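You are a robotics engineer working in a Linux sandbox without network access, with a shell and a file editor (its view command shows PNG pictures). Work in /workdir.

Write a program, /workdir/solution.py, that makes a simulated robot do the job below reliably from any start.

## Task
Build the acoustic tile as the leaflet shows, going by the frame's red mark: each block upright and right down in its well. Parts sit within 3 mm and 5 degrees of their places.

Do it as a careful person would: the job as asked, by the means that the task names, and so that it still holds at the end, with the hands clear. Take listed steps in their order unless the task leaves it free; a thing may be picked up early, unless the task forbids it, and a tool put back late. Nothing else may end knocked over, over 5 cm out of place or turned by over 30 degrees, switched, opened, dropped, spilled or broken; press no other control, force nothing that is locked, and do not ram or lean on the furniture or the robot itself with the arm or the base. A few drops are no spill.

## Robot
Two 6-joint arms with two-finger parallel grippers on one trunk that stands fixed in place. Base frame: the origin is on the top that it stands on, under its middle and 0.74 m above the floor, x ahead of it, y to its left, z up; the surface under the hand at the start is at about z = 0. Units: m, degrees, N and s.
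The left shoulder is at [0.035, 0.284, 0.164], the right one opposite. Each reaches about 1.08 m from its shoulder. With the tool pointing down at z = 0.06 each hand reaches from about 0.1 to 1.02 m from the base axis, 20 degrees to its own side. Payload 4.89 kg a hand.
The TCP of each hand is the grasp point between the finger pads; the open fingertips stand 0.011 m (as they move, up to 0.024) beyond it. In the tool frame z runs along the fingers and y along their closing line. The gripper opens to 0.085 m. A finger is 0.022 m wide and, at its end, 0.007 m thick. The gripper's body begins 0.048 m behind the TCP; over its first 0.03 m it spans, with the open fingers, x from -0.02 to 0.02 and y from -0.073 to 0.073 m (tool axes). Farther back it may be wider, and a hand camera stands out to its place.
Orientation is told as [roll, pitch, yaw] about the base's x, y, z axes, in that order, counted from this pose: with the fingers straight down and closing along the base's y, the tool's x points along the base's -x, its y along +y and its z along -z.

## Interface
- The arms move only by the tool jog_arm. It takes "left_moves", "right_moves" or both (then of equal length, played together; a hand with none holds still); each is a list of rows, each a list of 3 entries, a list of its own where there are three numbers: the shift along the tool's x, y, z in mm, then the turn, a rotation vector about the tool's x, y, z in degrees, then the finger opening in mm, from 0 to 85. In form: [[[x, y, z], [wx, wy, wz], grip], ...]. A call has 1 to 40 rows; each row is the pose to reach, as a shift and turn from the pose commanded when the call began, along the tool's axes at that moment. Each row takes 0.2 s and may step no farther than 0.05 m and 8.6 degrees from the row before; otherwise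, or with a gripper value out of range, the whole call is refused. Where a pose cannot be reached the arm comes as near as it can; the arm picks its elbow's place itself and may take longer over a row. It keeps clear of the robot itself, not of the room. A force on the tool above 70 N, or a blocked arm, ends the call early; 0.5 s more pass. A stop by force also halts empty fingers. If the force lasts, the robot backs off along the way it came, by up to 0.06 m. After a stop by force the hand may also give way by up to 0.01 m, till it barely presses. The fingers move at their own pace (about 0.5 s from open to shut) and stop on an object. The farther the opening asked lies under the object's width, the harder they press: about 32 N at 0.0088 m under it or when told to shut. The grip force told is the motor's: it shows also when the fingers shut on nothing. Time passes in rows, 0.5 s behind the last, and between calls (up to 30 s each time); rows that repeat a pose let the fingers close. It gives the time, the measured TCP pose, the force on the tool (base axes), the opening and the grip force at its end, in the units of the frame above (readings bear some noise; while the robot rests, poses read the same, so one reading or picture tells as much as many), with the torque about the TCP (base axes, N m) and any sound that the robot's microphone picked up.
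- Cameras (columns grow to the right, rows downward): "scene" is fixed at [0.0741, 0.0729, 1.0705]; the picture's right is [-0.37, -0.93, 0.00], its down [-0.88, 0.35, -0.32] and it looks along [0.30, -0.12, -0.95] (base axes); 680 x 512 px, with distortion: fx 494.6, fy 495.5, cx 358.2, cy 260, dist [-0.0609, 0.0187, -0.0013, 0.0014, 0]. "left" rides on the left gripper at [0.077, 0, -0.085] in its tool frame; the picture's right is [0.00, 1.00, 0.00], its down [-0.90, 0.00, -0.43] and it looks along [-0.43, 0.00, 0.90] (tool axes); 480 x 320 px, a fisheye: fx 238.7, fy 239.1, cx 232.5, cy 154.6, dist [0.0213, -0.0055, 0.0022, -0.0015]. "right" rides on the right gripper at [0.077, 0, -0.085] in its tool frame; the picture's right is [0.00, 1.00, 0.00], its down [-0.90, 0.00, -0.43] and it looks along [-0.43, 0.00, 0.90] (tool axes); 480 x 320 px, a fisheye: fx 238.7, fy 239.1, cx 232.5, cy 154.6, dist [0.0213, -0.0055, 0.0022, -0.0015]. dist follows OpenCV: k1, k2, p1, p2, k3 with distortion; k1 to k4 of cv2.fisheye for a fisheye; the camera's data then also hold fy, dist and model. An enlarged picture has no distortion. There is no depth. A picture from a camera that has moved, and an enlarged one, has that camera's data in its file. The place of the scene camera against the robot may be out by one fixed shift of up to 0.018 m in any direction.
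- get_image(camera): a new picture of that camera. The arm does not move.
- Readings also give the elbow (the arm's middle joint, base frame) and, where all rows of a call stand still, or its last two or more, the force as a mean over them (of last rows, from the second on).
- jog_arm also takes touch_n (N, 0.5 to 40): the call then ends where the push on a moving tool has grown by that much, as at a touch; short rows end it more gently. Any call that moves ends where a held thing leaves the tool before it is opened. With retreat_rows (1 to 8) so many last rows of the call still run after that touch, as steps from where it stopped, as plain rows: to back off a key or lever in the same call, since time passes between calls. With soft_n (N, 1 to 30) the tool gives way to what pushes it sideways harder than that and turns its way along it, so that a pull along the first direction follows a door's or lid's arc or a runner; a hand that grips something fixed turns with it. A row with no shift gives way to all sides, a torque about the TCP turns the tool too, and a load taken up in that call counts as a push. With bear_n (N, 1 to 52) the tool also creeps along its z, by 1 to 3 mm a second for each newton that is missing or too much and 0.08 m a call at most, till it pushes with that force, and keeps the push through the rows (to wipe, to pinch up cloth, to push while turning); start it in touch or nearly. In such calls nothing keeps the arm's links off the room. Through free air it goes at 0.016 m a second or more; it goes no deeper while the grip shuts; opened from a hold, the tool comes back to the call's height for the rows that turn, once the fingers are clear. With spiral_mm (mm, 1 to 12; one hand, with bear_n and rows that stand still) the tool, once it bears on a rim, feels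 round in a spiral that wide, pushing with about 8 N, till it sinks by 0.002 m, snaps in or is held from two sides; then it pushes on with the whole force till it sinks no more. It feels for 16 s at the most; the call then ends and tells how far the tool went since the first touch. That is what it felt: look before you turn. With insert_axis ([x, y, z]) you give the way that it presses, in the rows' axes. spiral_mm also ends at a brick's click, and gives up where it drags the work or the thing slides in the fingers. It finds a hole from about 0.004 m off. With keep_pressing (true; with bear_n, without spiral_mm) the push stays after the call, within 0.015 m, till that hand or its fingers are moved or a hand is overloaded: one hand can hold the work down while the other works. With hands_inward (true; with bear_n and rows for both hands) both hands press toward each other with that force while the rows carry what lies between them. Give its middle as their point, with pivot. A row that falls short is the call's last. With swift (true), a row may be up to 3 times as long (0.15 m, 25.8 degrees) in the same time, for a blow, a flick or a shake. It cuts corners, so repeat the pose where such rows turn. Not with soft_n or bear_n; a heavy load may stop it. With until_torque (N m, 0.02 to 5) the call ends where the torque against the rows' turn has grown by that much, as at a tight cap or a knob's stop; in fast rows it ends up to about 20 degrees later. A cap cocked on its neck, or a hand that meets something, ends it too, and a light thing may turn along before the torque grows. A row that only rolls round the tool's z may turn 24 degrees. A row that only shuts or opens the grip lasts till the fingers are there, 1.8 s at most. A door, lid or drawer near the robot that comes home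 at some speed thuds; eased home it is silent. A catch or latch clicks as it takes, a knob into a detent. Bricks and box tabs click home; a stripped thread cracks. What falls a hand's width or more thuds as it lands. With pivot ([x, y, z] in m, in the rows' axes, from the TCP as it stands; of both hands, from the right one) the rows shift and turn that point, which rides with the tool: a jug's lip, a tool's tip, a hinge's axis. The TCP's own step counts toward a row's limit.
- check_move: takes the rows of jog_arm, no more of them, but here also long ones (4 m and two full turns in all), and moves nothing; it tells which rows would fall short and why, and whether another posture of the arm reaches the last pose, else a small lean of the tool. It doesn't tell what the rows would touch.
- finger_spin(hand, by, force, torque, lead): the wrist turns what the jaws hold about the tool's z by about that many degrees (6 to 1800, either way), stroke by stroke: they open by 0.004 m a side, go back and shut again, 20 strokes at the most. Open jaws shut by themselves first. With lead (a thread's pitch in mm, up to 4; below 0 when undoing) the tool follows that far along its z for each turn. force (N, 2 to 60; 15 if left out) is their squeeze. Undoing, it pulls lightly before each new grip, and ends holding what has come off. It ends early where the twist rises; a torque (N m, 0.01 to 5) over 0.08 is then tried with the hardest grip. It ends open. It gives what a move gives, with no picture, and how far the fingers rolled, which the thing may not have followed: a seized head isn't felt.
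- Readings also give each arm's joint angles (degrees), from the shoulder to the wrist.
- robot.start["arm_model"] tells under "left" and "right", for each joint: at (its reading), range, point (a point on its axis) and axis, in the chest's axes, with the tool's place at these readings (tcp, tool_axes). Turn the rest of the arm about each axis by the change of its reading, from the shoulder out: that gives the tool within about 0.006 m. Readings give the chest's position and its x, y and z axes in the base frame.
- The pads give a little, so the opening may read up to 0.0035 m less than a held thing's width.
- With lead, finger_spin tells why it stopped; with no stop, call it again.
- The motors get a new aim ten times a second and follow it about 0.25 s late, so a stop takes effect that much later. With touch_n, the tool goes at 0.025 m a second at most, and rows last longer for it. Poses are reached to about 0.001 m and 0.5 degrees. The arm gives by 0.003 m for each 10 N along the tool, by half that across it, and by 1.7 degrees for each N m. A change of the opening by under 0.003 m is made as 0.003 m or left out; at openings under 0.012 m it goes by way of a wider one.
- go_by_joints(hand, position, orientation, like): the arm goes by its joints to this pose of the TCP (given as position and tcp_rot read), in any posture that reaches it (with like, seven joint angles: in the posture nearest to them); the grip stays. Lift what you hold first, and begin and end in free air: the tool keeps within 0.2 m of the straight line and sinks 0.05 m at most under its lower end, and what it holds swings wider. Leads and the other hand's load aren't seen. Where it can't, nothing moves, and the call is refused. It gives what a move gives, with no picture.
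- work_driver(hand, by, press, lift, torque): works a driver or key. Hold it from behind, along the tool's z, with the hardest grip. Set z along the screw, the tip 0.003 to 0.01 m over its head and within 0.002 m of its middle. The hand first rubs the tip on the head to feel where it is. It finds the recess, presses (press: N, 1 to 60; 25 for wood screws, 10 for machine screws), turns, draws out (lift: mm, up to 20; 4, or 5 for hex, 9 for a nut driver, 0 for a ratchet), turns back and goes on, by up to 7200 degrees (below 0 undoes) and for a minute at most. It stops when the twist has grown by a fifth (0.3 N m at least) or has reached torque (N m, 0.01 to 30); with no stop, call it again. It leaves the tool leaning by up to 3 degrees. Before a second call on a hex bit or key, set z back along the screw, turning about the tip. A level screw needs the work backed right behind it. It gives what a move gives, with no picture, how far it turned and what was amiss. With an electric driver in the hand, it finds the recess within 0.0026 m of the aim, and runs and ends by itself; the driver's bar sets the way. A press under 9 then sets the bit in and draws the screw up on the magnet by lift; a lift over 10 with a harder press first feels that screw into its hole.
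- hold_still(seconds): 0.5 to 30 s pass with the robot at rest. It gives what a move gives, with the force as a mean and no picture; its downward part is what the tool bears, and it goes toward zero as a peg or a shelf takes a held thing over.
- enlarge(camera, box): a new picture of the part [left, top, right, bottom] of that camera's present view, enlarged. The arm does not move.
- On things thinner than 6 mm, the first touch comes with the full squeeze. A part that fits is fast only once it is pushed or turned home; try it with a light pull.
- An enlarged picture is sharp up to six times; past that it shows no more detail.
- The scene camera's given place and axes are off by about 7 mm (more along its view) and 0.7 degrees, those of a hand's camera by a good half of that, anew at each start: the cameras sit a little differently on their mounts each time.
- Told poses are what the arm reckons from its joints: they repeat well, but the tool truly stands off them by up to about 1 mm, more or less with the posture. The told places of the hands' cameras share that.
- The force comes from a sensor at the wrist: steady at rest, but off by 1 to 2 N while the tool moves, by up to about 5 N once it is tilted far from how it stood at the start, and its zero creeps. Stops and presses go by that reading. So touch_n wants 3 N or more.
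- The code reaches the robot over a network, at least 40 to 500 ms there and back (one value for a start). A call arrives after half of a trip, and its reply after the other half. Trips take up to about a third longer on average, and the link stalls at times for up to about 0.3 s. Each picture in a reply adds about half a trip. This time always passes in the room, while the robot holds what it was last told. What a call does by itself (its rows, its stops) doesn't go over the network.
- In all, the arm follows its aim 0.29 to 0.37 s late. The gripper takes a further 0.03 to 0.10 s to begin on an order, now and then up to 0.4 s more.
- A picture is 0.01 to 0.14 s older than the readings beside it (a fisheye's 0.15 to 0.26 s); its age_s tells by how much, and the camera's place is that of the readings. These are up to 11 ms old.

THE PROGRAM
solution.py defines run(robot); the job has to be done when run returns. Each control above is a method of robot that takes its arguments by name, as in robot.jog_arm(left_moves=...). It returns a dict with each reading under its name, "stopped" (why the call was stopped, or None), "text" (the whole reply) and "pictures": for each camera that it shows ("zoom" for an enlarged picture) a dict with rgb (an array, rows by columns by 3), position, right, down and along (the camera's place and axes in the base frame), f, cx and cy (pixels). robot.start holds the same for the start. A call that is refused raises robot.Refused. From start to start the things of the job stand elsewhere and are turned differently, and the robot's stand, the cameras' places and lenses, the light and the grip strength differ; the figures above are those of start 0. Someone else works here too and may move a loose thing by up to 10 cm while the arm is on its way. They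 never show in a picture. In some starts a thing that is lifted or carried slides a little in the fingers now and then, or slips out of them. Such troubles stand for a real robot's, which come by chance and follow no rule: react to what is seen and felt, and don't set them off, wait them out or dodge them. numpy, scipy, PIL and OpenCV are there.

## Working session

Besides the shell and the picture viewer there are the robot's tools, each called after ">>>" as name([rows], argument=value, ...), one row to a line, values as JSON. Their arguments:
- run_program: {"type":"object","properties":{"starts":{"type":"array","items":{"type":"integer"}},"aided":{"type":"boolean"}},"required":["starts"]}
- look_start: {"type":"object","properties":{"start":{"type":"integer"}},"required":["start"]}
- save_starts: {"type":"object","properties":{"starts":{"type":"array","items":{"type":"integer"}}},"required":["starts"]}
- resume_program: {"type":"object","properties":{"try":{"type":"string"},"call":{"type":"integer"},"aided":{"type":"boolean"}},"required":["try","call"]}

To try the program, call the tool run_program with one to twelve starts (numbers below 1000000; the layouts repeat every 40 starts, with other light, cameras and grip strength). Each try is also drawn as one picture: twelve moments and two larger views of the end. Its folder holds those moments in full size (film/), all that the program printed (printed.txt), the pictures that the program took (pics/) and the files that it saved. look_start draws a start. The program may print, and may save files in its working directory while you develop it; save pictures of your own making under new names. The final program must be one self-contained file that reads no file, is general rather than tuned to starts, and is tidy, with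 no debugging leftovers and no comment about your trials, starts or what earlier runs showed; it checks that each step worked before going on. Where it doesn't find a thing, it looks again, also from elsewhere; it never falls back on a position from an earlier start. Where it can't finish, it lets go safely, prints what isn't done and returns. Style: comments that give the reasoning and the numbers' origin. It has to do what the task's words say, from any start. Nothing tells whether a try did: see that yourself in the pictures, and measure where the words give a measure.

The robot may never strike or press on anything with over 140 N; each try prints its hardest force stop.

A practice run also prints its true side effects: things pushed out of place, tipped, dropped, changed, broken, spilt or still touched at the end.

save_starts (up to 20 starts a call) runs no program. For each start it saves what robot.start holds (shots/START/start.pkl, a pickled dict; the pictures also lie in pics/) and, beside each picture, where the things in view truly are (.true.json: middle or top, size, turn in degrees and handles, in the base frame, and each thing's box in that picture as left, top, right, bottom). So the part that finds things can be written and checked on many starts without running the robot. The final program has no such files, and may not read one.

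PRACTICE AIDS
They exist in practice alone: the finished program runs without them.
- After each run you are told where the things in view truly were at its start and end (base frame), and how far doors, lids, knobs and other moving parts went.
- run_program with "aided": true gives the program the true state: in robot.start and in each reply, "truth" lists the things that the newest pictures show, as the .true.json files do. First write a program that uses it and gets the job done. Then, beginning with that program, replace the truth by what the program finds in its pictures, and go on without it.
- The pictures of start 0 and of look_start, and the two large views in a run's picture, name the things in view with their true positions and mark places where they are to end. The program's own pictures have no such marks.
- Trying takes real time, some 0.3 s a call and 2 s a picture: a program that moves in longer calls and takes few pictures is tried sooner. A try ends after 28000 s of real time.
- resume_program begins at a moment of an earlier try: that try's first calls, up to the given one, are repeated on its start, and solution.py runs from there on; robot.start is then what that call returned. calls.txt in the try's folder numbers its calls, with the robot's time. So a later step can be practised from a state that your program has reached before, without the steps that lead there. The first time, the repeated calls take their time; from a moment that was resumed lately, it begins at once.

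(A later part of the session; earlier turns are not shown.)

```bash
cd /workdir && cat src/10_core.py src/20_frame.py
```

```text
# ---------------------------------------------------------------- geometry

def turn(vector):
    """Rotation matrix (or matrices) of a rotation vector in degrees."""
    return Rotation.from_rotvec(vector, degrees=True).as_matrix()


def turn_z(angle):
    return turn(np.multiply.outer(angle, UP))


def angle_between(a, b):
    """The angle in degrees between two orientations."""
    return np.degrees(Rotation.from_matrix(a.T @ b).magnitude())


def heading(vector):
    return np.degrees(np.arctan2(vector[1], vector[0]))


def lattice(*ticks):
    """All combinations of the ticks, one to a row."""
    return np.stack(np.meshgrid(*ticks, indexing="ij"), -1).reshape(-1, len(ticks))


class Pose:
    """A place and three axes (the matrix's columns); a @ b is b, told in a's axes."""

    def __init__(self, at=(0, 0, 0), axes=np.eye(3)):
        self.at, self.axes = np.array(at, float), np.array(axes, float)

    def __matmul__(self, other):
        return Pose(self.out(other.at), self.axes @ other.axes)

    def inverse(self):
        return Pose(-self.at @ self.axes, self.axes.T)

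    def out(self, points):
        return np.asarray(points) @ self.axes.T + self.at

    def into(self, points):
        return (np.asarray(points) - self.at) @ self.axes

    def shifted(self, by):
        return Pose(self.at + by, self.axes)

    def nudged(self, by, axes=np.eye(3)):
        """Shifted by by[:3] and turned in place by by[3:], along and about the given axes."""
        return Pose(self.at + axes @ by[:3], turn(axes @ by[3:]) @ self.axes)

    @property
    def tilt(self):
        """Degrees between its z and the plumb line, either way up."""
        return np.degrees(np.arccos(min(1.0, abs(self.axes[2, 2]))))


class Box:
    """A cuboid: a block (then it has a kind), a part of the hand or another obstacle."""

    def __init__(self, pose, size, kind=None):
        self.pose, self.half, self.kind = pose, np.array(size, float) / 2, kind

    def at(self, pose):
        return Box(pose, 2 * self.half, self.kind)

    def carried(self, pose):
        return self.at(pose @ self.pose)

    def corners(self):
        return self.pose.out(CORNERS * self.half)

    def grown(self, by):
        return Box(self.pose, 2 * (self.half + by), self.kind)

    def distance(self, points):
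        """Distance of points from the surface; below 0 inside."""
        over = np.abs(self.pose.into(points)) - self.half
        return np.linalg.norm(np.maximum(over, 0), axis=-1) + np.minimum(over.max(-1), 0)

    def hides(self, eye, points, grow=0.0):
        """Which of the points lie behind it, seen from the eye."""
        start = self.pose.into(eye)
        ray = self.pose.into(points) - start + 1e-12
        a, b = (-self.half - grow - start) / ray, (self.half + grow - start) / ray
        enter, leave = np.minimum(a, b).max(-1), np.maximum(a, b).min(-1)
        return (enter < leave) & (enter < 1) & (leave > 0)


def span(low, high):
    """The box between two corners."""
    return Box(Pose(np.add(low, high) / 2), np.abs(np.subtract(high, low)))


def clearance(moving, fixed, sweep=(0, 0, 0)):
    """The least room between two lists of boxes while the first shifts along the sweep; 0 if they meet.
    Where two boxes would meet is a solid spanned by seven edges, and each pair of these gives a face."""
    edges = np.empty((len(moving), len(fixed), 7, 3))
    edges[:, :, :3] = np.array([(box.pose.axes * box.half).T for box in moving])[:, None]
    edges[:, :, 3:6] = [(box.pose.axes * box.half).T for box in fixed]
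    edges[:, :, 6] = np.divide(sweep, 2)
    apart = [box.pose.at for box in fixed] - np.array([box.pose.at for box in moving])[:, None] - edges[:, :, 6]
    first, second = np.triu_indices(7, 1)
    normals = np.cross(edges[:, :, first], edges[:, :, second])
    normals /= np.linalg.norm(normals, axis=-1, keepdims=True) + 1e-12
    room = np.abs(normals @ apart[..., None])[..., 0] - np.abs(normals @ edges.swapaxes(2, 3)).sum(-1)
    return max(room.max(-1).min(), 0.0)


def block(kind, pose=Pose()):
    return Box(pose, (SIDE, SIDE, HEIGHT[kind]), kind)


def fingertip(gap):
    """How far the fingertips stand beyond the TCP. The pads swing on 57.5 mm links: this gives
    the maker's 11 mm (open) and 24 mm (shut)."""
    return np.sqrt(0.0575 ** 2 - (gap / 2 - 0.0055) ** 2) - 0.033


def hand_boxes(gap):
    """The hand in its own axes at this opening, as measured with the other hand's camera."""
    tip, y = fingertip(gap), gap / 2
    boxes = [span((-0.02, -0.04, -0.095), (0.02, 0.04, -0.048)),         # palm
             span((-0.038, -0.038, -0.20), (0.038, 0.038, -0.095)),      # wrist
             span((-0.054, -0.018, -0.12), (-0.03, 0.018, -0.083)),      # connector
             span((0.038, -0.015, -0.125), (0.093, 0.015, -0.095)),      # camera and its bracket
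             span((0.062, -0.015, -0.095), (0.093, 0.015, -0.087))]
    inner, outer = (y + 0.008, tip - 0.043), (y + 0.0245, tip - 0.049)   # a finger's two pivots, (y, z)
    for s in (1, -1):
        boxes += [span((-0.011, s * y, tip - 0.006), (0.011, s * (y + 0.007), tip)),           # fingertip
                  span((-0.011, s * y, tip - 0.038), (0.011, s * (y + 0.013), tip - 0.006))]   # finger
        for low, high, width in ((inner, (0.013, -0.0745), 0.039), (outer, (0.061, tip - 0.096), 0.028), (inner, outer, 0.02)):
            low, high = np.array([0, s * low[0], low[1]]), np.array([0, s * high[0], high[1]])
            slant = turn((np.degrees(np.arctan2(high[1] - low[1], low[2] - high[2])), 0, 0))
            boxes.append(Box(Pose((low + high) / 2, slant), (width, 0.012, 0.012 + np.linalg.norm(high - low))))   # link
    return boxes


# ---------------------------------------------------------------- pictures and edge fitting

class Picture:
    """An enlarged (so undistorted) picture of a hand camera. What its screens cover (the hand as it
    stood, and the leaflet with its drawings of blocks) counts as unseen."""

    def __init__(self, data, tool, gap, mount=Pose(), wood=WOOD, screens=()):
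        self.rgb, self.wood = np.asarray(data["rgb"], np.float32), np.asarray(wood, np.float32)
        axes = Rotation.from_matrix(np.column_stack([data["right"], data["down"], data["along"]]))
        self.told = Pose(data["position"], axes.as_matrix())
        self.camera = self.told @ mount
        self.f, self.middle = data["f"], np.array([data["cx"], data["cy"]])
        self.tool = tool
        # The fingers count as 5 mm wider open, or their margin would cover the edges of what they hold.
        self.screens = [box.carried(tool) for box in hand_boxes(gap + 0.005) if box.pose.at[2] > -0.09] + list(screens)
        self.smooth = cv2.GaussianBlur(self.rgb, (0, 0), 0.7)

    @cached_property
    def colours(self):
        """For each name of the palette, how likely each pixel shows it."""
        log = np.log(cv2.GaussianBlur(self.rgb, (0, 0), 1.2) + 6) - np.log(self.wood + 6)
        grey = self.smooth.mean(2) + 6
        tones = log[..., 0] - log[..., 1], log[..., 1] - log[..., 2], np.log(grey / np.percentile(grey, 75))
        # Light and shade change the brightness about seven times as much as the hue.
        apart = np.array([np.min([(tones[0] - a) ** 2 + (tones[1] - b) ** 2 + ((tones[2] - c) / 7) ** 2
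                                  for a, b, c in shades], 0) for shades in PALETTE.values()])
        likely = np.exp((apart.min(0) - apart) / 0.004)
        return dict(zip(PALETTE, likely / likely.sum(0)))

    @cached_property
    def edge_maps(self):
        """For 12 directions of the normal: 0 to 1, how clear an edge passes within two pixels."""
        dx, dy = (cv2.Sobel(self.smooth, cv2.CV_32F, *d, scale=0.25) / (self.smooth + 25) for d in ((1, 0), (0, 1)))
        xx, yy, xy = (dx * dx).mean(2), (dy * dy).mean(2), (dx * dy).mean(2)
        strength, way = np.minimum(np.sqrt(xx + yy) / (3 * CLEAR_EDGE), 1), np.arctan2(2 * xy, xx - yy) / 2
        return np.array([cv2.blur(cv2.dilate(strength * (np.abs(np.cos(way - k * np.pi / 12)) > 0.95),
                                             np.ones((3, 3))), (3, 3)) for k in range(12)])

    @cached_property
    def unscreened(self):
        """1 for the pixels that show the scene, 0 for the others and for the border (so for all outside)."""
        rows, columns = self.rgb.shape[:2]
        far = self.camera.at + 2 * self.rays(lattice(np.arange(0, rows, 3), np.arange(0, columns, 3))[:, ::-1] + 1)
        hidden = np.any([box.hides(self.camera.at, far, 0.001) for box in self.screens], 0)
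        mask = cv2.resize(np.float32(~hidden).reshape((rows + 2) // 3, -1), (columns, rows))
        mask[[0, -1]] = mask[:, [0, -1]] = 0
        return mask

    def project(self, points, camera=None):
        local = (camera or self.camera).into(points)
        return self.f * local[..., :2] / np.maximum(local[..., 2:], 1e-3) + self.middle

    def rays(self, pixels):
        flat = (np.asarray(pixels, float) - self.middle) / self.f
        return np.concatenate([flat, np.ones_like(flat[..., :1])], -1) @ self.camera.axes.T

    def on_plane(self, pixels, z):
        rays = self.rays(pixels)
        return self.camera.at + rays * ((z - self.camera.at[2]) / np.minimum(rays[..., 2:], -1e-3))

    def scale(self, points):
        """Pixels to the metre at these points."""
        return self.f / np.maximum(self.camera.into(points)[..., 2], 0.02)

    def inside(self, pixels, margin=2):
        return ((pixels > margin) & (pixels < np.array(self.rgb.shape[1::-1]) - 1 - margin)).all(-1)

    def sees(self, points, others=(), margin=2):
        seen = self.inside(self.project(points), margin)
        for box in self.screens:
            seen &= ~box.hides(self.camera.at, points, 0.0015)
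        for box in others:
            seen &= ~box.hides(self.camera.at, points, -2 * EASED)
        return seen


def sample(image, pixels):
    """The image's values at any array of (column, row) places."""
    flat = np.asarray(pixels, np.float32).reshape(-1, 2)
    grid = np.zeros((len(flat) // 1024 + 1, 1024, 2), np.float32)      # remap wants short sides
    grid.reshape(-1, 2)[:len(flat)] = flat
    values = cv2.remap(image, grid, None, cv2.INTER_LINEAR, borderMode=cv2.BORDER_REPLICATE)
    return values.reshape((-1,) + image.shape[2:])[:len(flat)].reshape(np.shape(pixels)[:-1] + image.shape[2:])


def pieces(start, end, number, dark=(0, 0, 0), weight=1.0):
    """An edge, cut up. A row: middle, half length along it, way to its darker side (0: either), weight."""
    start, end = np.array(start, float), np.array(end, float)
    step = (end - start) * 0.88 / number         # the corners themselves are left out
    return [np.r_[(start + end) / 2 + (k - (number - 1) / 2) * step, step / 2, dark, weight] for k in range(number)]


def box_edges(box, eye, weight=1.0, above=-np.inf):
    """The edges of the faces that are turned to the eye."""
    local, half, rows = box.pose.into(eye), box.half - EASED, []
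    for k in range(3):
        i, j = (k + 1) % 3, (k + 2) % 3
        for si, sj in ((1, 1), (1, -1), (-1, 1), (-1, -1)):
            if si * local[i] > half[i] or sj * local[j] > half[j]:
                ends = np.zeros((2, 3))
                ends[:, i], ends[:, j], ends[:, k] = si * half[i], sj * half[j], (-half[k], half[k])
                rows += pieces(*box.pose.out(ends), round(half[k] / 0.007), weight=weight)
    rows = np.reshape(rows, (-1, 10))
    return rows[rows[:, 2] > above]


def match_edges(picture, pose, edges, others, reach):
    """Looks for each visible piece of edge up to reach (m) to either side of where the pose puts it.
    Gives the pieces, their normals in the picture, the places found, their offsets (m) and contrast."""
    middle, half = pose.out(edges[:, :3]), edges[:, 3:6] @ pose.axes.T
    seen = picture.sees(np.stack([middle - half, middle + half]), others, 4).all(0)
    edges, middle, half = edges[seen], middle[seen], half[seen]
    at = picture.project(middle)
    along = (picture.project(middle + half) - picture.project(middle - half)) / 2
    length = np.linalg.norm(along, axis=1)
    normal = along[:, ::-1] * (1, -1) / np.maximum(length, 1e-6)[:, None]
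    scale = picture.scale(middle)
    wide = np.maximum(reach * scale, 1.6)                          # under that the blur rules
    steps = np.linspace(-1, 1, 2 * int(min(wide.max(initial=1), 20) * 1.5) + 3)
    spots = (at[:, None, None] + np.linspace(-1, 1, 7)[:, None] * along[:, None, None]
             + (wide[:, None] * steps)[..., None, None] * normal[:, None, None])
    one_side = sample(picture.smooth, spots + normal[:, None, None]).mean(2)
    other_side = sample(picture.smooth, spots - normal[:, None, None]).mean(2)
    change = one_side - other_side
    darker = np.sign(((picture.project(middle + 1e-3 * edges[:, 6:9] @ pose.axes.T) - at) * normal).sum(1).round(6))
    step = np.where(darker[:, None] != 0, -darker[:, None] * change.mean(2), np.sqrt((change ** 2).mean(2)))
    # Contrast is told against the local brightness, so that edges between dark faces count too.
    contrast = step / ((one_side + other_side).mean(2) / 2 + 25)
    peak = (step[:, 1:-1] >= step[:, :-2]) & (step[:, 1:-1] > step[:, 2:])
    merit = peak * np.sqrt(np.clip(contrast[:, 1:-1], 0, 0.4)) * (1 - 0.4 * steps[1:-1] ** 2)
    rows, best = np.arange(len(edges)), merit.argmax(1) + 1
    before, top, after = step[rows, best - 1], step[rows, best], step[rows, best + 1]
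    between = np.clip((after - before) / np.maximum(2 * (2 * top - before - after), 1e-6), -0.5, 0.5)
    offset = wide * (steps[best] + between * (steps[1] - steps[0]))
    found = np.where(merit.max(1) > 0, contrast[rows, best], 0)
    keep = length > 1.2                                            # not those seen end on
    return edges[keep], normal[keep], (at + offset[:, None] * normal)[keep], (offset / scale)[keep], found[keep]


def settle(residuals, start, steps, rounds=3):
    """Gauss-Newton with Cauchy weights. residuals(x) gives (measured, prior), both in sigmas."""
    x = np.array(start, float)
    for _ in range(rounds):
        measured, prior = residuals(x)
        now = np.r_[measured, prior]
        slopes = np.stack([np.concatenate(residuals(x + step)) - now for step in np.diag(steps)], 1)
        weights = np.r_[1 / (1 + measured ** 2), np.ones(len(prior))]
        x -= steps * np.linalg.solve(slopes.T * weights @ slopes + 1e-9 * np.eye(len(x)), slopes.T * weights @ now)
    return x


def edge_misses(picture, pose, match, reach, camera=None):
    edges, normal, target, _, contrast = match
    middle = pose.out(edges[:, :3])
    miss = ((picture.project(middle, camera) - target) * normal).sum(1)
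    sigma = np.maximum(0.35 * reach * picture.scale(middle), 0.5)
    return miss / sigma * edges[:, 9] * np.clip(contrast / CLEAR_EDGE - 0.4, 0, 1)


def fit(pictures, pose, model, spread, reaches=(0.006, 0.003, 0.0015), axes=np.eye(3)):
    """Moves a model from the pose till its edges lie on those of the pictures.
    model(pose, picture) gives its edges in its own axes and the boxes that may hide them. spread is
    how far it may be off along and about the axes (0: not at all).
    Gives the pose, the share of the visible edge pieces that are there, and their number."""
    spread = np.array(spread, float)
    free, x = np.flatnonzero(spread), np.zeros(np.count_nonzero(spread))

    def posed(values):
        by = np.zeros(6)
        by[free] = values
        return pose.nudged(by, axes)

    def matches(reach):
        return [match_edges(p, posed(x), *model(posed(x), p), reach) for p in pictures]

    for reach in reaches:
        found = matches(reach)

        def residuals(values):
            now = posed(values)
            return (np.concatenate([edge_misses(p, now, m, reach) for p, m in zip(pictures, found)]),
                    values / spread[free])
        x = settle(residuals, x, np.where(free < 3, 1e-5, 1e-2))
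    there = np.concatenate([(m[4] > CLEAR_EDGE) & (np.abs(m[3]) < np.maximum(0.001, 1.1 / p.scale(pose.at)))
                            for p, m in zip(pictures, matches(0.0015))])
    return posed(x), there.sum() / max(len(there), 1), len(there)


# ---------------------------------------------------------------- the frame

def well_middle(cell):
    """In the frame's axes: x leads away from the red mark, y to the left, z up from the table."""
    return np.array([(cell[0] - 1.5) * PITCH, (cell[1] - 1.5) * PITCH, 0.0])


def seated(kind, cell):
    """A block right down in a well, in the frame's axes."""
    return block(kind, Pose(well_middle(cell) + (FLOOR + HEIGHT[kind] / 2) * UP))


def frame_model(filled, others=()):
    """The model for fit(): the walls of the empty wells, the red mark and the seated blocks."""
    inside = [seated(kind, cell) for cell, kind in filled.items()]

    def model(pose, picture):
        eye, rows = pose.into(picture.camera.at), []
        scale = picture.scale(pose.out([well_middle(cell) for cell in CELLS]))
        for cell, pixels in zip(CELLS, scale):
            for out in () if cell in filled else np.array([(1, 0, 0), (-1, 0, 0), (0, 1, 0), (0, -1, 0)]):
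                wall, along = well_middle(cell) + out * WELL / 2, np.cross(UP, out)
                slant = (wall - eye) * (BEVEL - FLOOR) / (eye[2] - BEVEL)
                if slant @ out * pixels > min(3.5, 0.002 * pixels) and slant @ out < WELL * 0.6:
                    # A wall is darker than the bevel over it and the floor before it. Where the bevel
                    # ends to the eye depends on the light, so the wall's foot counts for more; one
                    # end of the foot lies behind the next wall.
                    ends = np.array([-WELL / 2, WELL / 2])
                    foot = np.clip(ends + slant @ along, *ends)
                    rows += pieces(*(wall + np.outer(ends, along) + BEVEL * UP), 2, -UP, 0.6)
                    rows += pieces(*(wall + np.outer(foot, along) + FLOOR * UP), 2, UP)
        outer, inner, half = MARK
        rows += pieces((inner, -half, RIM), (inner, half, RIM), 4)
        for y in (-half, half):
            rows += pieces((outer, y, RIM), (inner, y, RIM), 1)
        edges = [np.reshape(rows, (-1, 10))] + [box_edges(b, eye, 0.7, RIM + 0.004) for b in inside]
        return np.concatenate(edges), [b.carried(pose) for b in inside] + list(others)
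    return model


def redness(rgb):
    """About 0 for the woods, 0.1 for orange and brown tops, 0.2 to 0.4 for the mark."""
    return (rgb[..., 0] - 2 * rgb[..., 1] + rgb[..., 2]) / (rgb.sum(-1) + 30)


def find_frame(picture, filled, others=()):
    """Tries each red bar of the mark's size, with the frame on either side of it. None if none fits."""
    step, best = 0.0015, (None, 0.0)
    ticks = np.arange(-0.42, 0.42, step)
    ground = np.c_[lattice(ticks, ticks) + picture.camera.at[:2], np.full(len(ticks) ** 2, RIM)]
    pixels = picture.project(ground)
    red = (redness(sample(picture.smooth, pixels)) * picture.inside(pixels)).reshape(len(ticks), -1)
    for level in (0.2, 0.12):
        _, labels, stats, _ = cv2.connectedComponentsWithStats((red > level).astype(np.uint8))
        for k in np.flatnonzero(np.abs(stats[:, 4] * step ** 2 - 0.0011) < 0.0009):
            points = ground[labels.ravel() == k]
            middle = points.mean(0)
            _, extent, axes = np.linalg.svd(points - middle, full_matrices=False)
            length, width = extent[:2] * np.sqrt(12 / len(points))
            if not (0.05 < length < 0.09 and width < 0.025):
                continue
            for yaw in heading(axes[0]) + np.array([90, -90]):
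                guess = Pose(middle - RIM * UP, turn_z(yaw)) @ Pose((-(MARK[0] + MARK[1]) / 2, 0, 0))
                pose, share, seen = fit([picture], guess, frame_model(filled, others),
                                        (0.02, 0.02, 0.004, 0, 0, 5), (0.014, 0.01, 0.006, 0.003, 0.002))
                if seen >= 30 and share > max(best[1], 0.65):
                    best = Pose(pose.at * (1, 1, 0), pose.axes), share
        if best[0] is not None:
            break
    return best[0]


def wood_colour(picture, frame):
    """The frame's wood as this camera shows it, from the two sides of the rim that flank the mark."""
    rim = frame.out(lattice(np.linspace(-0.09, 0.09, 40), np.array([-1, 1]) * (FRAME / 2 - 0.007), [RIM]))
    return np.median(sample(picture.smooth, picture.project(rim[picture.sees(rim)])), 0)


def calibrate(pictures, frame, filled):
    """Where a hand camera truly sits, from views of the frame with the hand turned different ways:
    the mount's error turns with the hand and the frame does not. Gives (mount, frame), or None."""
    model, found = frame_model(filled), []
    for picture in pictures:
        pose, share, seen = fit([picture], frame, model, (0.02, 0.02, 0.01, 1, 1, 3),
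                                (0.014, 0.01, 0.006, 0.003, 0.0015))
        if share < 0.65 or seen < 40:
            return None
        found.append(match_edges(picture, pose, *model(pose, picture), 0.0015))

    def unpack(x):
        return Pose().nudged(x[:6]), frame.nudged(np.r_[x[6:8], 0, 0, 0, x[8]])

    def residuals(x):
        mount, pose = unpack(x)
        misses = [edge_misses(p, pose, m, 0.004, p.told @ mount) for p, m in zip(pictures, found)]
        # The mounts are out by about 4 mm and 0.4 degrees. Neighbouring pieces of edge share their
        # errors, so this knowledge gets a high weight against them.
        return np.concatenate(misses), x[:6] / (0.004, 0.004, 0.004, 0.3, 0.3, 0.3)
    x = settle(residuals, np.zeros(9), np.array([1e-5] * 3 + [1e-2] * 3 + [1e-5, 1e-5, 1e-2]), 12)
    # Views that disagree by more than the arm's own millimetre mean that the frame was moved meanwhile.
    return unpack(x) if np.percentile(np.abs(residuals(x)[0]), 80) < 0.7 else None
```

```bash
cd /workdir && cat src/30_blocks.py
```

```text
# ---------------------------------------------------------------- blocks and obstacles

# How far a fit may move a block: along x, y and z, then about them.
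LEVEL = (0.01, 0.01, 0.002, 0, 0, 10)               # one that rests on the table or a tray
ANYHOW = (0.01, 0.01, 0.01, 15, 15, 15)             # one that has fallen on something
IN_WELL = (0.002, 0.002, 0.004, 0, 0, 2)
IN_HAND = (0.004, 0.002, 0.004, 0.5, 3, 0.5)        # in the tool's axes


def colour_share(pictures, box, others=()):
    """How much of the block's visible faces has its colour, and how much of them is visible."""
    shares, facing = [], 0
    for picture in pictures:
        eye = box.pose.into(picture.camera.at)
        faces = [lattice(*[[np.sign(eye[k])] if i == k else np.linspace(-0.7, 0.7, 4) for i in range(3)])
                 for k in range(3) if abs(eye[k]) - box.half[k] > 0.12 * np.linalg.norm(eye)]
        points = box.pose.out(np.reshape(faces, (-1, 3)) * box.half)
        facing = max(facing, len(points))
        shares.append(sample(picture.colours[box.kind], picture.project(points[picture.sees(points, others)])))
    seen = np.concatenate(shares)
    return seen.sum() / max(len(seen), 1), max(len(share) for share in shares) / max(facing, 1)


def fit_block(pictures, box, others, spread, reaches=(0.006, 0.003, 0.0015), axes=np.eye(3)):
    """The block fitted to the pictures, and 0 to 1 how well they bear it out."""
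    shape = block(box.kind)
    pose, share, seen = fit(pictures, box.pose, lambda pose, p: (box_edges(shape, pose.into(p.camera.at)), others),
                            spread, reaches, axes)
    colour, visible = colour_share(pictures, box.at(pose), others)
    # A block shows 12 pieces of edge from straight above and up to 36 from the side.
    # In shadow, cream takes on the colour of the wood round it: only its top may show as cream.
    needed = 0.35 if box.kind == "cream" else 0.6
    return box.at(pose), share * min(1, colour / needed) * (seen >= 9 and visible > 0.3)


def best_poses(pictures, kind, places, turns, number):
    """Tries a block at all the places in all the turns; gives the few that look best, well apart."""
    half = block(kind).half
    agree, views = np.ones(len(places)), np.zeros(len(places))
    for picture in pictures:
        # Whichever way a block is turned, its outline holds a disc of 15 mm radius round its middle.
        pixels = picture.project(places)
        disc = pixels[:, None] + 0.010 * picture.scale(places)[:, None, None] * lattice([-1, 0, 1], [-1, 0, 1])
        seen = sample(picture.unscreened, pixels) > 0.5
        agree *= np.where(seen, 0.15 + 0.85 * sample(picture.colours[kind], disc).mean(1), 0.7)
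        views += seen
    ranked = np.argsort(-agree * (views > 0))[:150000 // len(turns)]
    places = places[ranked[(agree[ranked] ** (1 / len(pictures)) > 0.45) & (views[ranked] > 0)]]
    if not len(places):
        return []
    signs = np.array([np.roll((0, a, b), k) for k in range(3) for a in (-1, 1) for b in (-1, 1)], np.float32)
    ways = (signs == 0).astype(np.float32)
    total, counted = np.zeros((2, len(places), len(turns)))
    for picture in pictures:
        middles = picture.camera.into(places).astype(np.float32)
        for t, axes in enumerate((picture.camera.axes.T @ turns).astype(np.float32)):
            shown = ((-middles @ axes)[:, None] * signs > half).any(2)
            ends = middles[:, None, None] + (((signs[:, None] + ways[:, None] * np.array([[-0.6], [0], [0.6]])) * half) @ axes.T)
            pixels = picture.f * ends[..., :2] / np.maximum(ends[..., 2:], 1e-3) + picture.middle
            run = pixels[:, :, 2] - pixels[:, :, 0]
            normal = np.round(np.arctan2(run[..., 0], -run[..., 1]) * 12 / np.pi).astype(int)[..., None] % 12
            column, row = np.moveaxis(np.clip(pixels + 0.5, 0, np.array(picture.rgb.shape[1::-1]) - 1).astype(int), -1, 0)
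            weight = picture.unscreened[row, column] * shown[..., None]
            total[:, t] += (picture.edge_maps[normal, row, column] * weight).sum((1, 2))
            counted[:, t] += weight.sum((1, 2))
    score, chosen = total / (counted + 4), []
    while len(chosen) < number and score.max() > 0.25:
        p, t = np.unravel_index(score.argmax(), score.shape)
        chosen.append(block(kind, Pose(places[p], turns[t])))
        alike = np.einsum("tij,ij->t", turns, turns[t]) > 1 + 2 * np.cos(np.radians(22))
        score[np.ix_(np.linalg.norm(places - places[p], axis=1) < 0.011, alike)] = 0
        score[np.linalg.norm(places - places[p], axis=1) < 0.025] *= 0.93     # give other spots their turn
    return chosen


def overlap(a, b):
    """Whether two blocks would stand in each other by more than two fits may be off."""
    return clearance([a.grown(-0.004)], [b]) < 1e-6


def confirm(pictures, guesses, known, spread):
    """Those of the guessed blocks that the pictures bear out, fitted."""
    fitted, found = [fit_block(pictures, guess, known, spread) for guess in guesses], []
    # Blocks may hide each other, so those that look half right are judged again behind the surer ones.
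    for box, merit in sorted(fitted, key=lambda pair: -pair[1]):
        if merit > 0.35 and not any(overlap(box, other) for other in found + known):
            box, merit = fit_block(pictures, box, found + known, spread, (0.003, 0.0015))
            if merit > SURE and box.corners()[:, 2].min() > -0.006:
                found.append(box)
    return found


def find_blocks(pictures, kinds, middle, radius, known, solids=(), way="upright"):
    """Blocks within the radius that the known ones don't account for. They are looked for "upright" or
    "lying" on the table or a tray, or "anyhow" (fallen on something: that takes two views or more)."""
    ticks, guesses = np.arange(-radius, radius, 0.004), []
    ground = np.c_[lattice(ticks, ticks) + middle[:2], np.zeros(len(ticks) ** 2)]
    for kind in kinds:
        if way == "upright":
            places, turns = ground + (HEIGHT[kind] + TRAY) / 2 * UP, turn_z(np.arange(0, 90, 10))
        elif way == "lying":
            places, turns = ground + (SIDE + TRAY) / 2 * UP, turn_z(np.arange(0, 180, 10)) @ turn((0, 90, 0))
        else:
            places = np.concatenate([ground + z * UP for z in np.arange(0.02, 0.13, 0.005)])
            turns = np.array([turn(tilt * turn_z(toward)[:, 0]) @ turn_z(spin) for tilt in range(0, 91, 15)
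                              for toward in np.linspace(0, 360, 1 + int(24 * np.sin(np.radians(tilt))), False)
                              for spin in toward + np.arange(0, 90, 15)])
        for box in known + list(solids):
            near = np.abs(places - box.pose.at).max(1) < np.linalg.norm(box.half) + 0.012
            near[near] = box.distance(places[near]) < (0.012 if box.kind else -0.002)
            places = places[~near]
        guesses += best_poses(pictures, kind, places, turns, 24)
    return confirm(pictures, guesses, known, ANYHOW if way == "anyhow" else LEVEL)


def find_held(picture, box):
    """The block in the hand, or None. The pads keep it centred and square; along them it may have slid
    or swung. Only two of its faces show, so a pose far from the expected one has to fit much better."""
    axes = picture.tool.axes

    def tried(guess):
        found, merit = fit_block([picture], guess, [], IN_HAND, axes=axes)
        moved = np.linalg.norm(found.pose.at - box.pose.at) / 0.15 + angle_between(found.pose.axes, box.pose.axes) / 150
        return merit - moved, merit, found

    best = tried(box)
    if best[1] < 0.85:
        ticks = np.arange(-0.024, 0.025, 0.003)
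        places = box.pose.at + lattice(ticks, [0], ticks) @ axes.T
        turns = turn(np.outer(np.arange(-40, 41, 5), axes[:, 1])) @ box.pose.axes
        guesses = [box.at(box.pose.shifted(-slide * UP)) for slide in (0.005, 0.01, 0.015)]
        guesses += best_poses([picture], box.kind, places, turns, 8)
        best = max([best] + [tried(guess) for guess in guesses], key=lambda entry: entry[0])
    return best[2] if best[1] > SURE else None


def find_clutter(picture):
    """Big pale things on the table, like the tub, as boxes. The tub's rim is 45 to 50 mm high."""
    pale = (picture.colours["pale"] > 0.5) & (picture.unscreened > 0)
    pale = cv2.morphologyEx(pale.astype(np.uint8), cv2.MORPH_OPEN, np.ones((3, 3)))
    _, labels, stats, _ = cv2.connectedComponentsWithStats(cv2.morphologyEx(pale, cv2.MORPH_CLOSE, np.ones((5, 5))))
    boxes = []
    for k in 1 + np.flatnonzero(stats[1:, 4] > 2500):
        points = picture.on_plane(np.argwhere(labels == k)[:, ::-1], 0.045)[:, :2]
        points = points[np.linalg.norm(points - picture.camera.at[:2], axis=1) < 0.45]
        if len(points) > 2000:
            middle, size, yaw = cv2.minAreaRect(points.astype(np.float32))
            boxes.append(Box(Pose(middle + (0.0275,), turn_z(yaw)), size + (0.055,)))
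    return boxes


# ---------------------------------------------------------------- the leaflet

def read_panel(picture, corners):
    """Reads a four-cornered patch as the frame from above. Gives the kind for each well, and the corners
    in the frame's order; None unless it shows 16 plain fields, four of each colour, and one red mark."""
    square = np.float32([(-1, -1), (1, -1), (1, 1), (-1, 1)]) * FRAME / 2

    def colours_at(points, corners):
        mapping = cv2.getPerspectiveTransform(square, np.float32(corners))
        return sample(picture.smooth, cv2.perspectiveTransform(np.float32(points).reshape(1, -1, 2), mapping)[0])

    bar = lattice(np.linspace(MARK[0] + 0.002, MARK[1], 4), np.linspace(-0.025, 0.025, 8))
    red = [redness(colours_at(bar, np.roll(corners, k, 0))).mean() for k in range(4)]
    corners = np.roll(corners, np.argmax(red), 0)
    spots = lattice(*[np.linspace(-0.01, 0.01, 4)] * 2)
    fields = np.log([colours_at(well_middle(cell)[:2] + spots, corners) + 10 for cell in CELLS])
    tone, left, kinds = np.median(fields, 1), list(range(16)), {}
    # By rank, so that the light and the camera's cast don't matter: the bluest four are blue, the
    # darkest of the rest brown, the reddest of the rest orange.
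    for kind, trait in (("blue", (-1, 0, 1)), ("brown", (-1, -1, 0)), ("orange", (1, 0, -1)), ("cream", (1, 1, 1))):
        left.sort(key=lambda k: -tone[k] @ trait)
        kinds[kind], left = left[:4], left[4:]
    typical = {kind: np.median(tone[members], 0) for kind, members in kinds.items()}
    apart = min(np.linalg.norm(a - b) for a, b in combinations(typical.values(), 2))
    stray = max(np.linalg.norm(fields[k] - typical[kind], axis=1).mean() for kind in kinds for k in kinds[kind])
    if apart < 0.3 or stray > 0.45 * apart or np.diff(np.sort(red))[-1] < 0.05:
        return None
    return {CELLS[k]: kind for kind in kinds for k in kinds[kind]}, corners


def find_plan(picture):
    """Looks for the leaflet's view from above among the drawings, which are holes in the white paper."""
    rgb = picture.smooth / picture.wood * WOOD
    paper = (rgb.min(2) > 0.72 * rgb.max(2)) & (rgb.mean(2) > 0.6 * np.percentile(rgb.mean(2), 75))
    ink = cv2.morphologyEx((~paper).astype(np.uint8), cv2.MORPH_CLOSE, np.ones((2, 2)), anchor=(0, 0))
    for size in (3, 5, 9):                            # opening takes off the ruled lines and the letters
        outlines, _ = cv2.findContours(cv2.morphologyEx(ink, cv2.MORPH_OPEN, np.ones((size, size))),
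                                       cv2.RETR_LIST, cv2.CHAIN_APPROX_SIMPLE)
        for outline in outlines:
            hull = cv2.convexHull(outline, clockwise=True)
            if cv2.contourArea(outline) > 900 and len(hull) >= 4:
                corners = cv2.approxPolyN(hull, 4).reshape(-1, 2).astype(np.float32)
                if len(corners) == 4 and cv2.contourArea(hull) > 0.88 * cv2.contourArea(corners):
                    # The frame's corners run anticlockwise from above; rows grow downward in a picture.
                    plan = read_panel(picture, corners[::-1] if cv2.contourArea(corners, True) > 0 else corners)
                    if plan:
                        return plan
    return None


def leaflet_card(picture, corners):
    """The leaflet as a box, from where the corners of its view from above are seen."""
    corners = corners[np.argsort(picture.rays(corners)[:, 2] / np.linalg.norm(picture.rays(corners), axis=1))]
    edges = np.array([picture.on_plane(corners[:2], PANEL[0]), picture.on_plane(corners[2:], PANEL[1])])
    middle, runs = edges.mean((0, 1)), edges[:, 1] - edges[:, 0]
    leftward = (runs * np.sign(np.cross(middle - picture.camera.at, runs)[:, 2:])).sum(0)
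    panel = Pose(middle, turn_z(heading(leftward) - 90) @ turn((0, LEAN, 0)))
    up_the_card = SHEET[1] / 2 - middle[2] / np.cos(np.radians(LEAN))
    # 15 mm more all round: the panel is small, so it tells the card's turn to some 3 degrees only.
    return Box(panel @ Pose((0, PANEL[2], up_the_card)), (0,) + SHEET).grown(0.015)
```

```bash
cd /workdir && cat src/40_hand.py
```

```text
# ---------------------------------------------------------------- an arm

class Hand:
    """One arm. Each move aims from the pose last read, so errors don't add up."""

    def __init__(self, robot, side):
        self.robot, self.side, self.sign = robot, side, 1 if side == "left" else -1
        self.mount, self.wood = Pose(), WOOD        # its camera's error and cast
        self.opening, self.held, self.parked = OPEN, None, False     # held: a block in the tool's axes
        self.read(robot.start)

    def read(self, reply):
        turned = Rotation.from_euler("xyz", reply[self.side + "_tcp_rot"], degrees=True).as_matrix()
        self.tool = Pose(reply[self.side + "_position"], turned @ DOWN)
        self.gap = reply[self.side + "_finger_gap"]

    def wrist(self, pose):
        """Where the wrist, 0.245 m behind the TCP, stands from the arm's first axis (x, y)."""
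        return pose.out((0, 0, -0.245))[:2] - (BASE[0], self.sign * BASE[1])

    def may_reach(self, pose):
        """A quick sieve before check_move is asked: the fingers point down rather than level, the wrist
        is off the upper arm and off its stop, and the hand is not over on the other arm's side."""
        return (pose.axes[2, 2] < -0.45 and np.linalg.norm(self.wrist(pose)) > FOLDED
                and self.sign * pose.at[1] > -0.22 and abs(self.attitude(pose)[2]) < ROLL)

    def attitude(self, pose):
        """The tool's lean (a rotation vector), its yaw, and its roll: that yaw against the arm's heading.
        The yaw is unwrapped so that going straight from one to another never passes the wrist's stop."""
        axis = np.cross(-UP, pose.axes[:, 2])
        lean = axis / (np.linalg.norm(axis) + 1e-12) * pose.tilt
        wrist = self.wrist(pose)
        ahead = heading(wrist) + self.sign * np.degrees(np.arcsin(min(1, BASE[2] / np.linalg.norm(wrist))))
        roll = (heading((turn(-lean) @ pose.axes @ DOWN)[:, 0]) - ahead + 180) % 360 - 180
        return lean, ahead + roll, roll

    def line(self, start, goal, step=0.04):
        """Poses for the rows from one pose to another, with half a step to start and to stop."""
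        a, b = (np.r_[pose.at, lean, yaw] for pose in (start, goal) for lean, yaw, _ in [self.attitude(pose)])
        change = b - a
        rows = int(max(np.linalg.norm(change[:3]) / step, (np.linalg.norm(change[3:6]) + abs(change[6])) / 8)) + 1
        shares = np.r_[np.arange(0.5, rows), rows] / rows if rows > 1 else [1]
        return [Pose(x[:3], turn(x[3:6]) @ turn_z(x[6]) @ DOWN) for x in a + np.outer(shares, change)]

    def rows(self, path):
        steps = [self.tool.inverse() @ pose for pose in path]
        return {self.side + "_moves": [[(step.at * 1000).tolist(),
                                        Rotation.from_matrix(step.axes).as_rotvec(degrees=True).tolist(),
                                        float(self.opening * 1000)] for step in steps]}

    def can_follow(self, path):
        reply = self.robot.check_move(**self.rows(path[::-(len(path) // 24 + 1)][::-1]))
        return "would fall short" not in reply["text"]

    def follow(self, path, opening=None, **options):
        """Goes along the path; False if the arm was stopped or didn't get there."""
        self.opening, self.parked = self.opening if opening is None else opening, False
        while path:
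            # A call takes 40 rows, and a row's rotation vector tells half a turn at most.
            number = next((k for k, pose in enumerate(path[:40]) if angle_between(self.tool.axes, pose.axes) > 165), 40)
            part, path = path[:number], path[number:]
            reply = self.robot.jog_arm(**self.rows(part), **options)
            self.read(reply)
            if reply["stopped"] or np.linalg.norm(self.tool.at - part[-1].at) > 0.005:
                return False
        return True

    def move(self, goal, step=0.04, **options):
        return self.follow(self.line(self.tool, goal, step), **options)

    def set_fingers(self, opening):
        """Three rows: the fingers may start 0.5 s late and need 0.2 s."""
        self.follow([self.tool] * 3, opening)

    def holds(self):
        """The fingers stand off the opening asked only while something is between them."""
        return self.gap > self.opening + SQUEEZE / 2 - 0.002

    def bodies(self):
        """The hand and its load, in the tool's axes. The fingers may still be on their way."""
        return hand_boxes(self.gap) + ([self.held] if self.held else hand_boxes(self.opening))


# ---------------------------------------------------------------- grips

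# The eight ways that a block fits a well: four sides to the front, either end up.
WAYS_UP = [turn_z(yaw) @ turn((flip, 0, 0)) for yaw in (0, 90, 180, 270) for flip in (0, 180)]


def carry(boxes, pose):
    return [box.carried(pose) for box in boxes]


class Grip:
    """A way for a hand to take a block. Its cost counts in units of about 15 degrees of lean."""

    def __init__(self, hand, box, pose, width, depth):
        self.hand, self.box, self.pose, self.width = hand, box, pose, width
        self.opening = self.drop = None             # settled as the planning goes on
        self.cost = pose.tilt / 15 + 0.024 / depth + abs(hand.attitude(pose)[2]) / 180

    @property
    def held(self):
        return self.box.carried(self.pose.inverse())


def grips(hand, box):
    """Grips across two opposite faces, upright or leaning about the closing line, as deep as the
    pads (37 mm) go with some to spare, or less."""
    ends = box.pose.out(np.outer((-1, 0, 1), UP) * (box.half[2] - 0.015))
    for across, width in zip(box.pose.axes.T, 2 * box.half):
        if abs(across[2]) > 0.6 or width > 0.06:
            continue
        down = (across * across[2] - UP) / np.sqrt(1 - across[2] ** 2)
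        for along in turn(np.outer((0, 10, -10, 22, -22, 34, -34, 45, -45, 58, -58), across)) @ down:
            # The fingers aim at the middle or near an end, and the depth counts from where that line enters.
            entries, slope = [], along @ box.pose.axes
            for aim in ends[ends[:, 2] > box.pose.at[2] - 0.008]:
                entry = aim - along * np.min((box.half + np.sign(slope) * box.pose.into(aim)) / (np.abs(slope) + 1e-9))
                if all(np.linalg.norm(entry - other) > 0.008 for other in entries):
                    entries.append(entry)
            for entry, depth, y in product(entries, (0.028, 0.022, 0.0165, 0.013, 0.0115, 0.0098), (across, -across)):
                pose = Pose(entry + (depth - fingertip(width)) * along, np.column_stack([np.cross(y, along), y, along]))
                if hand.may_reach(pose):
                    yield Grip(hand, box, pose, width, depth)
```

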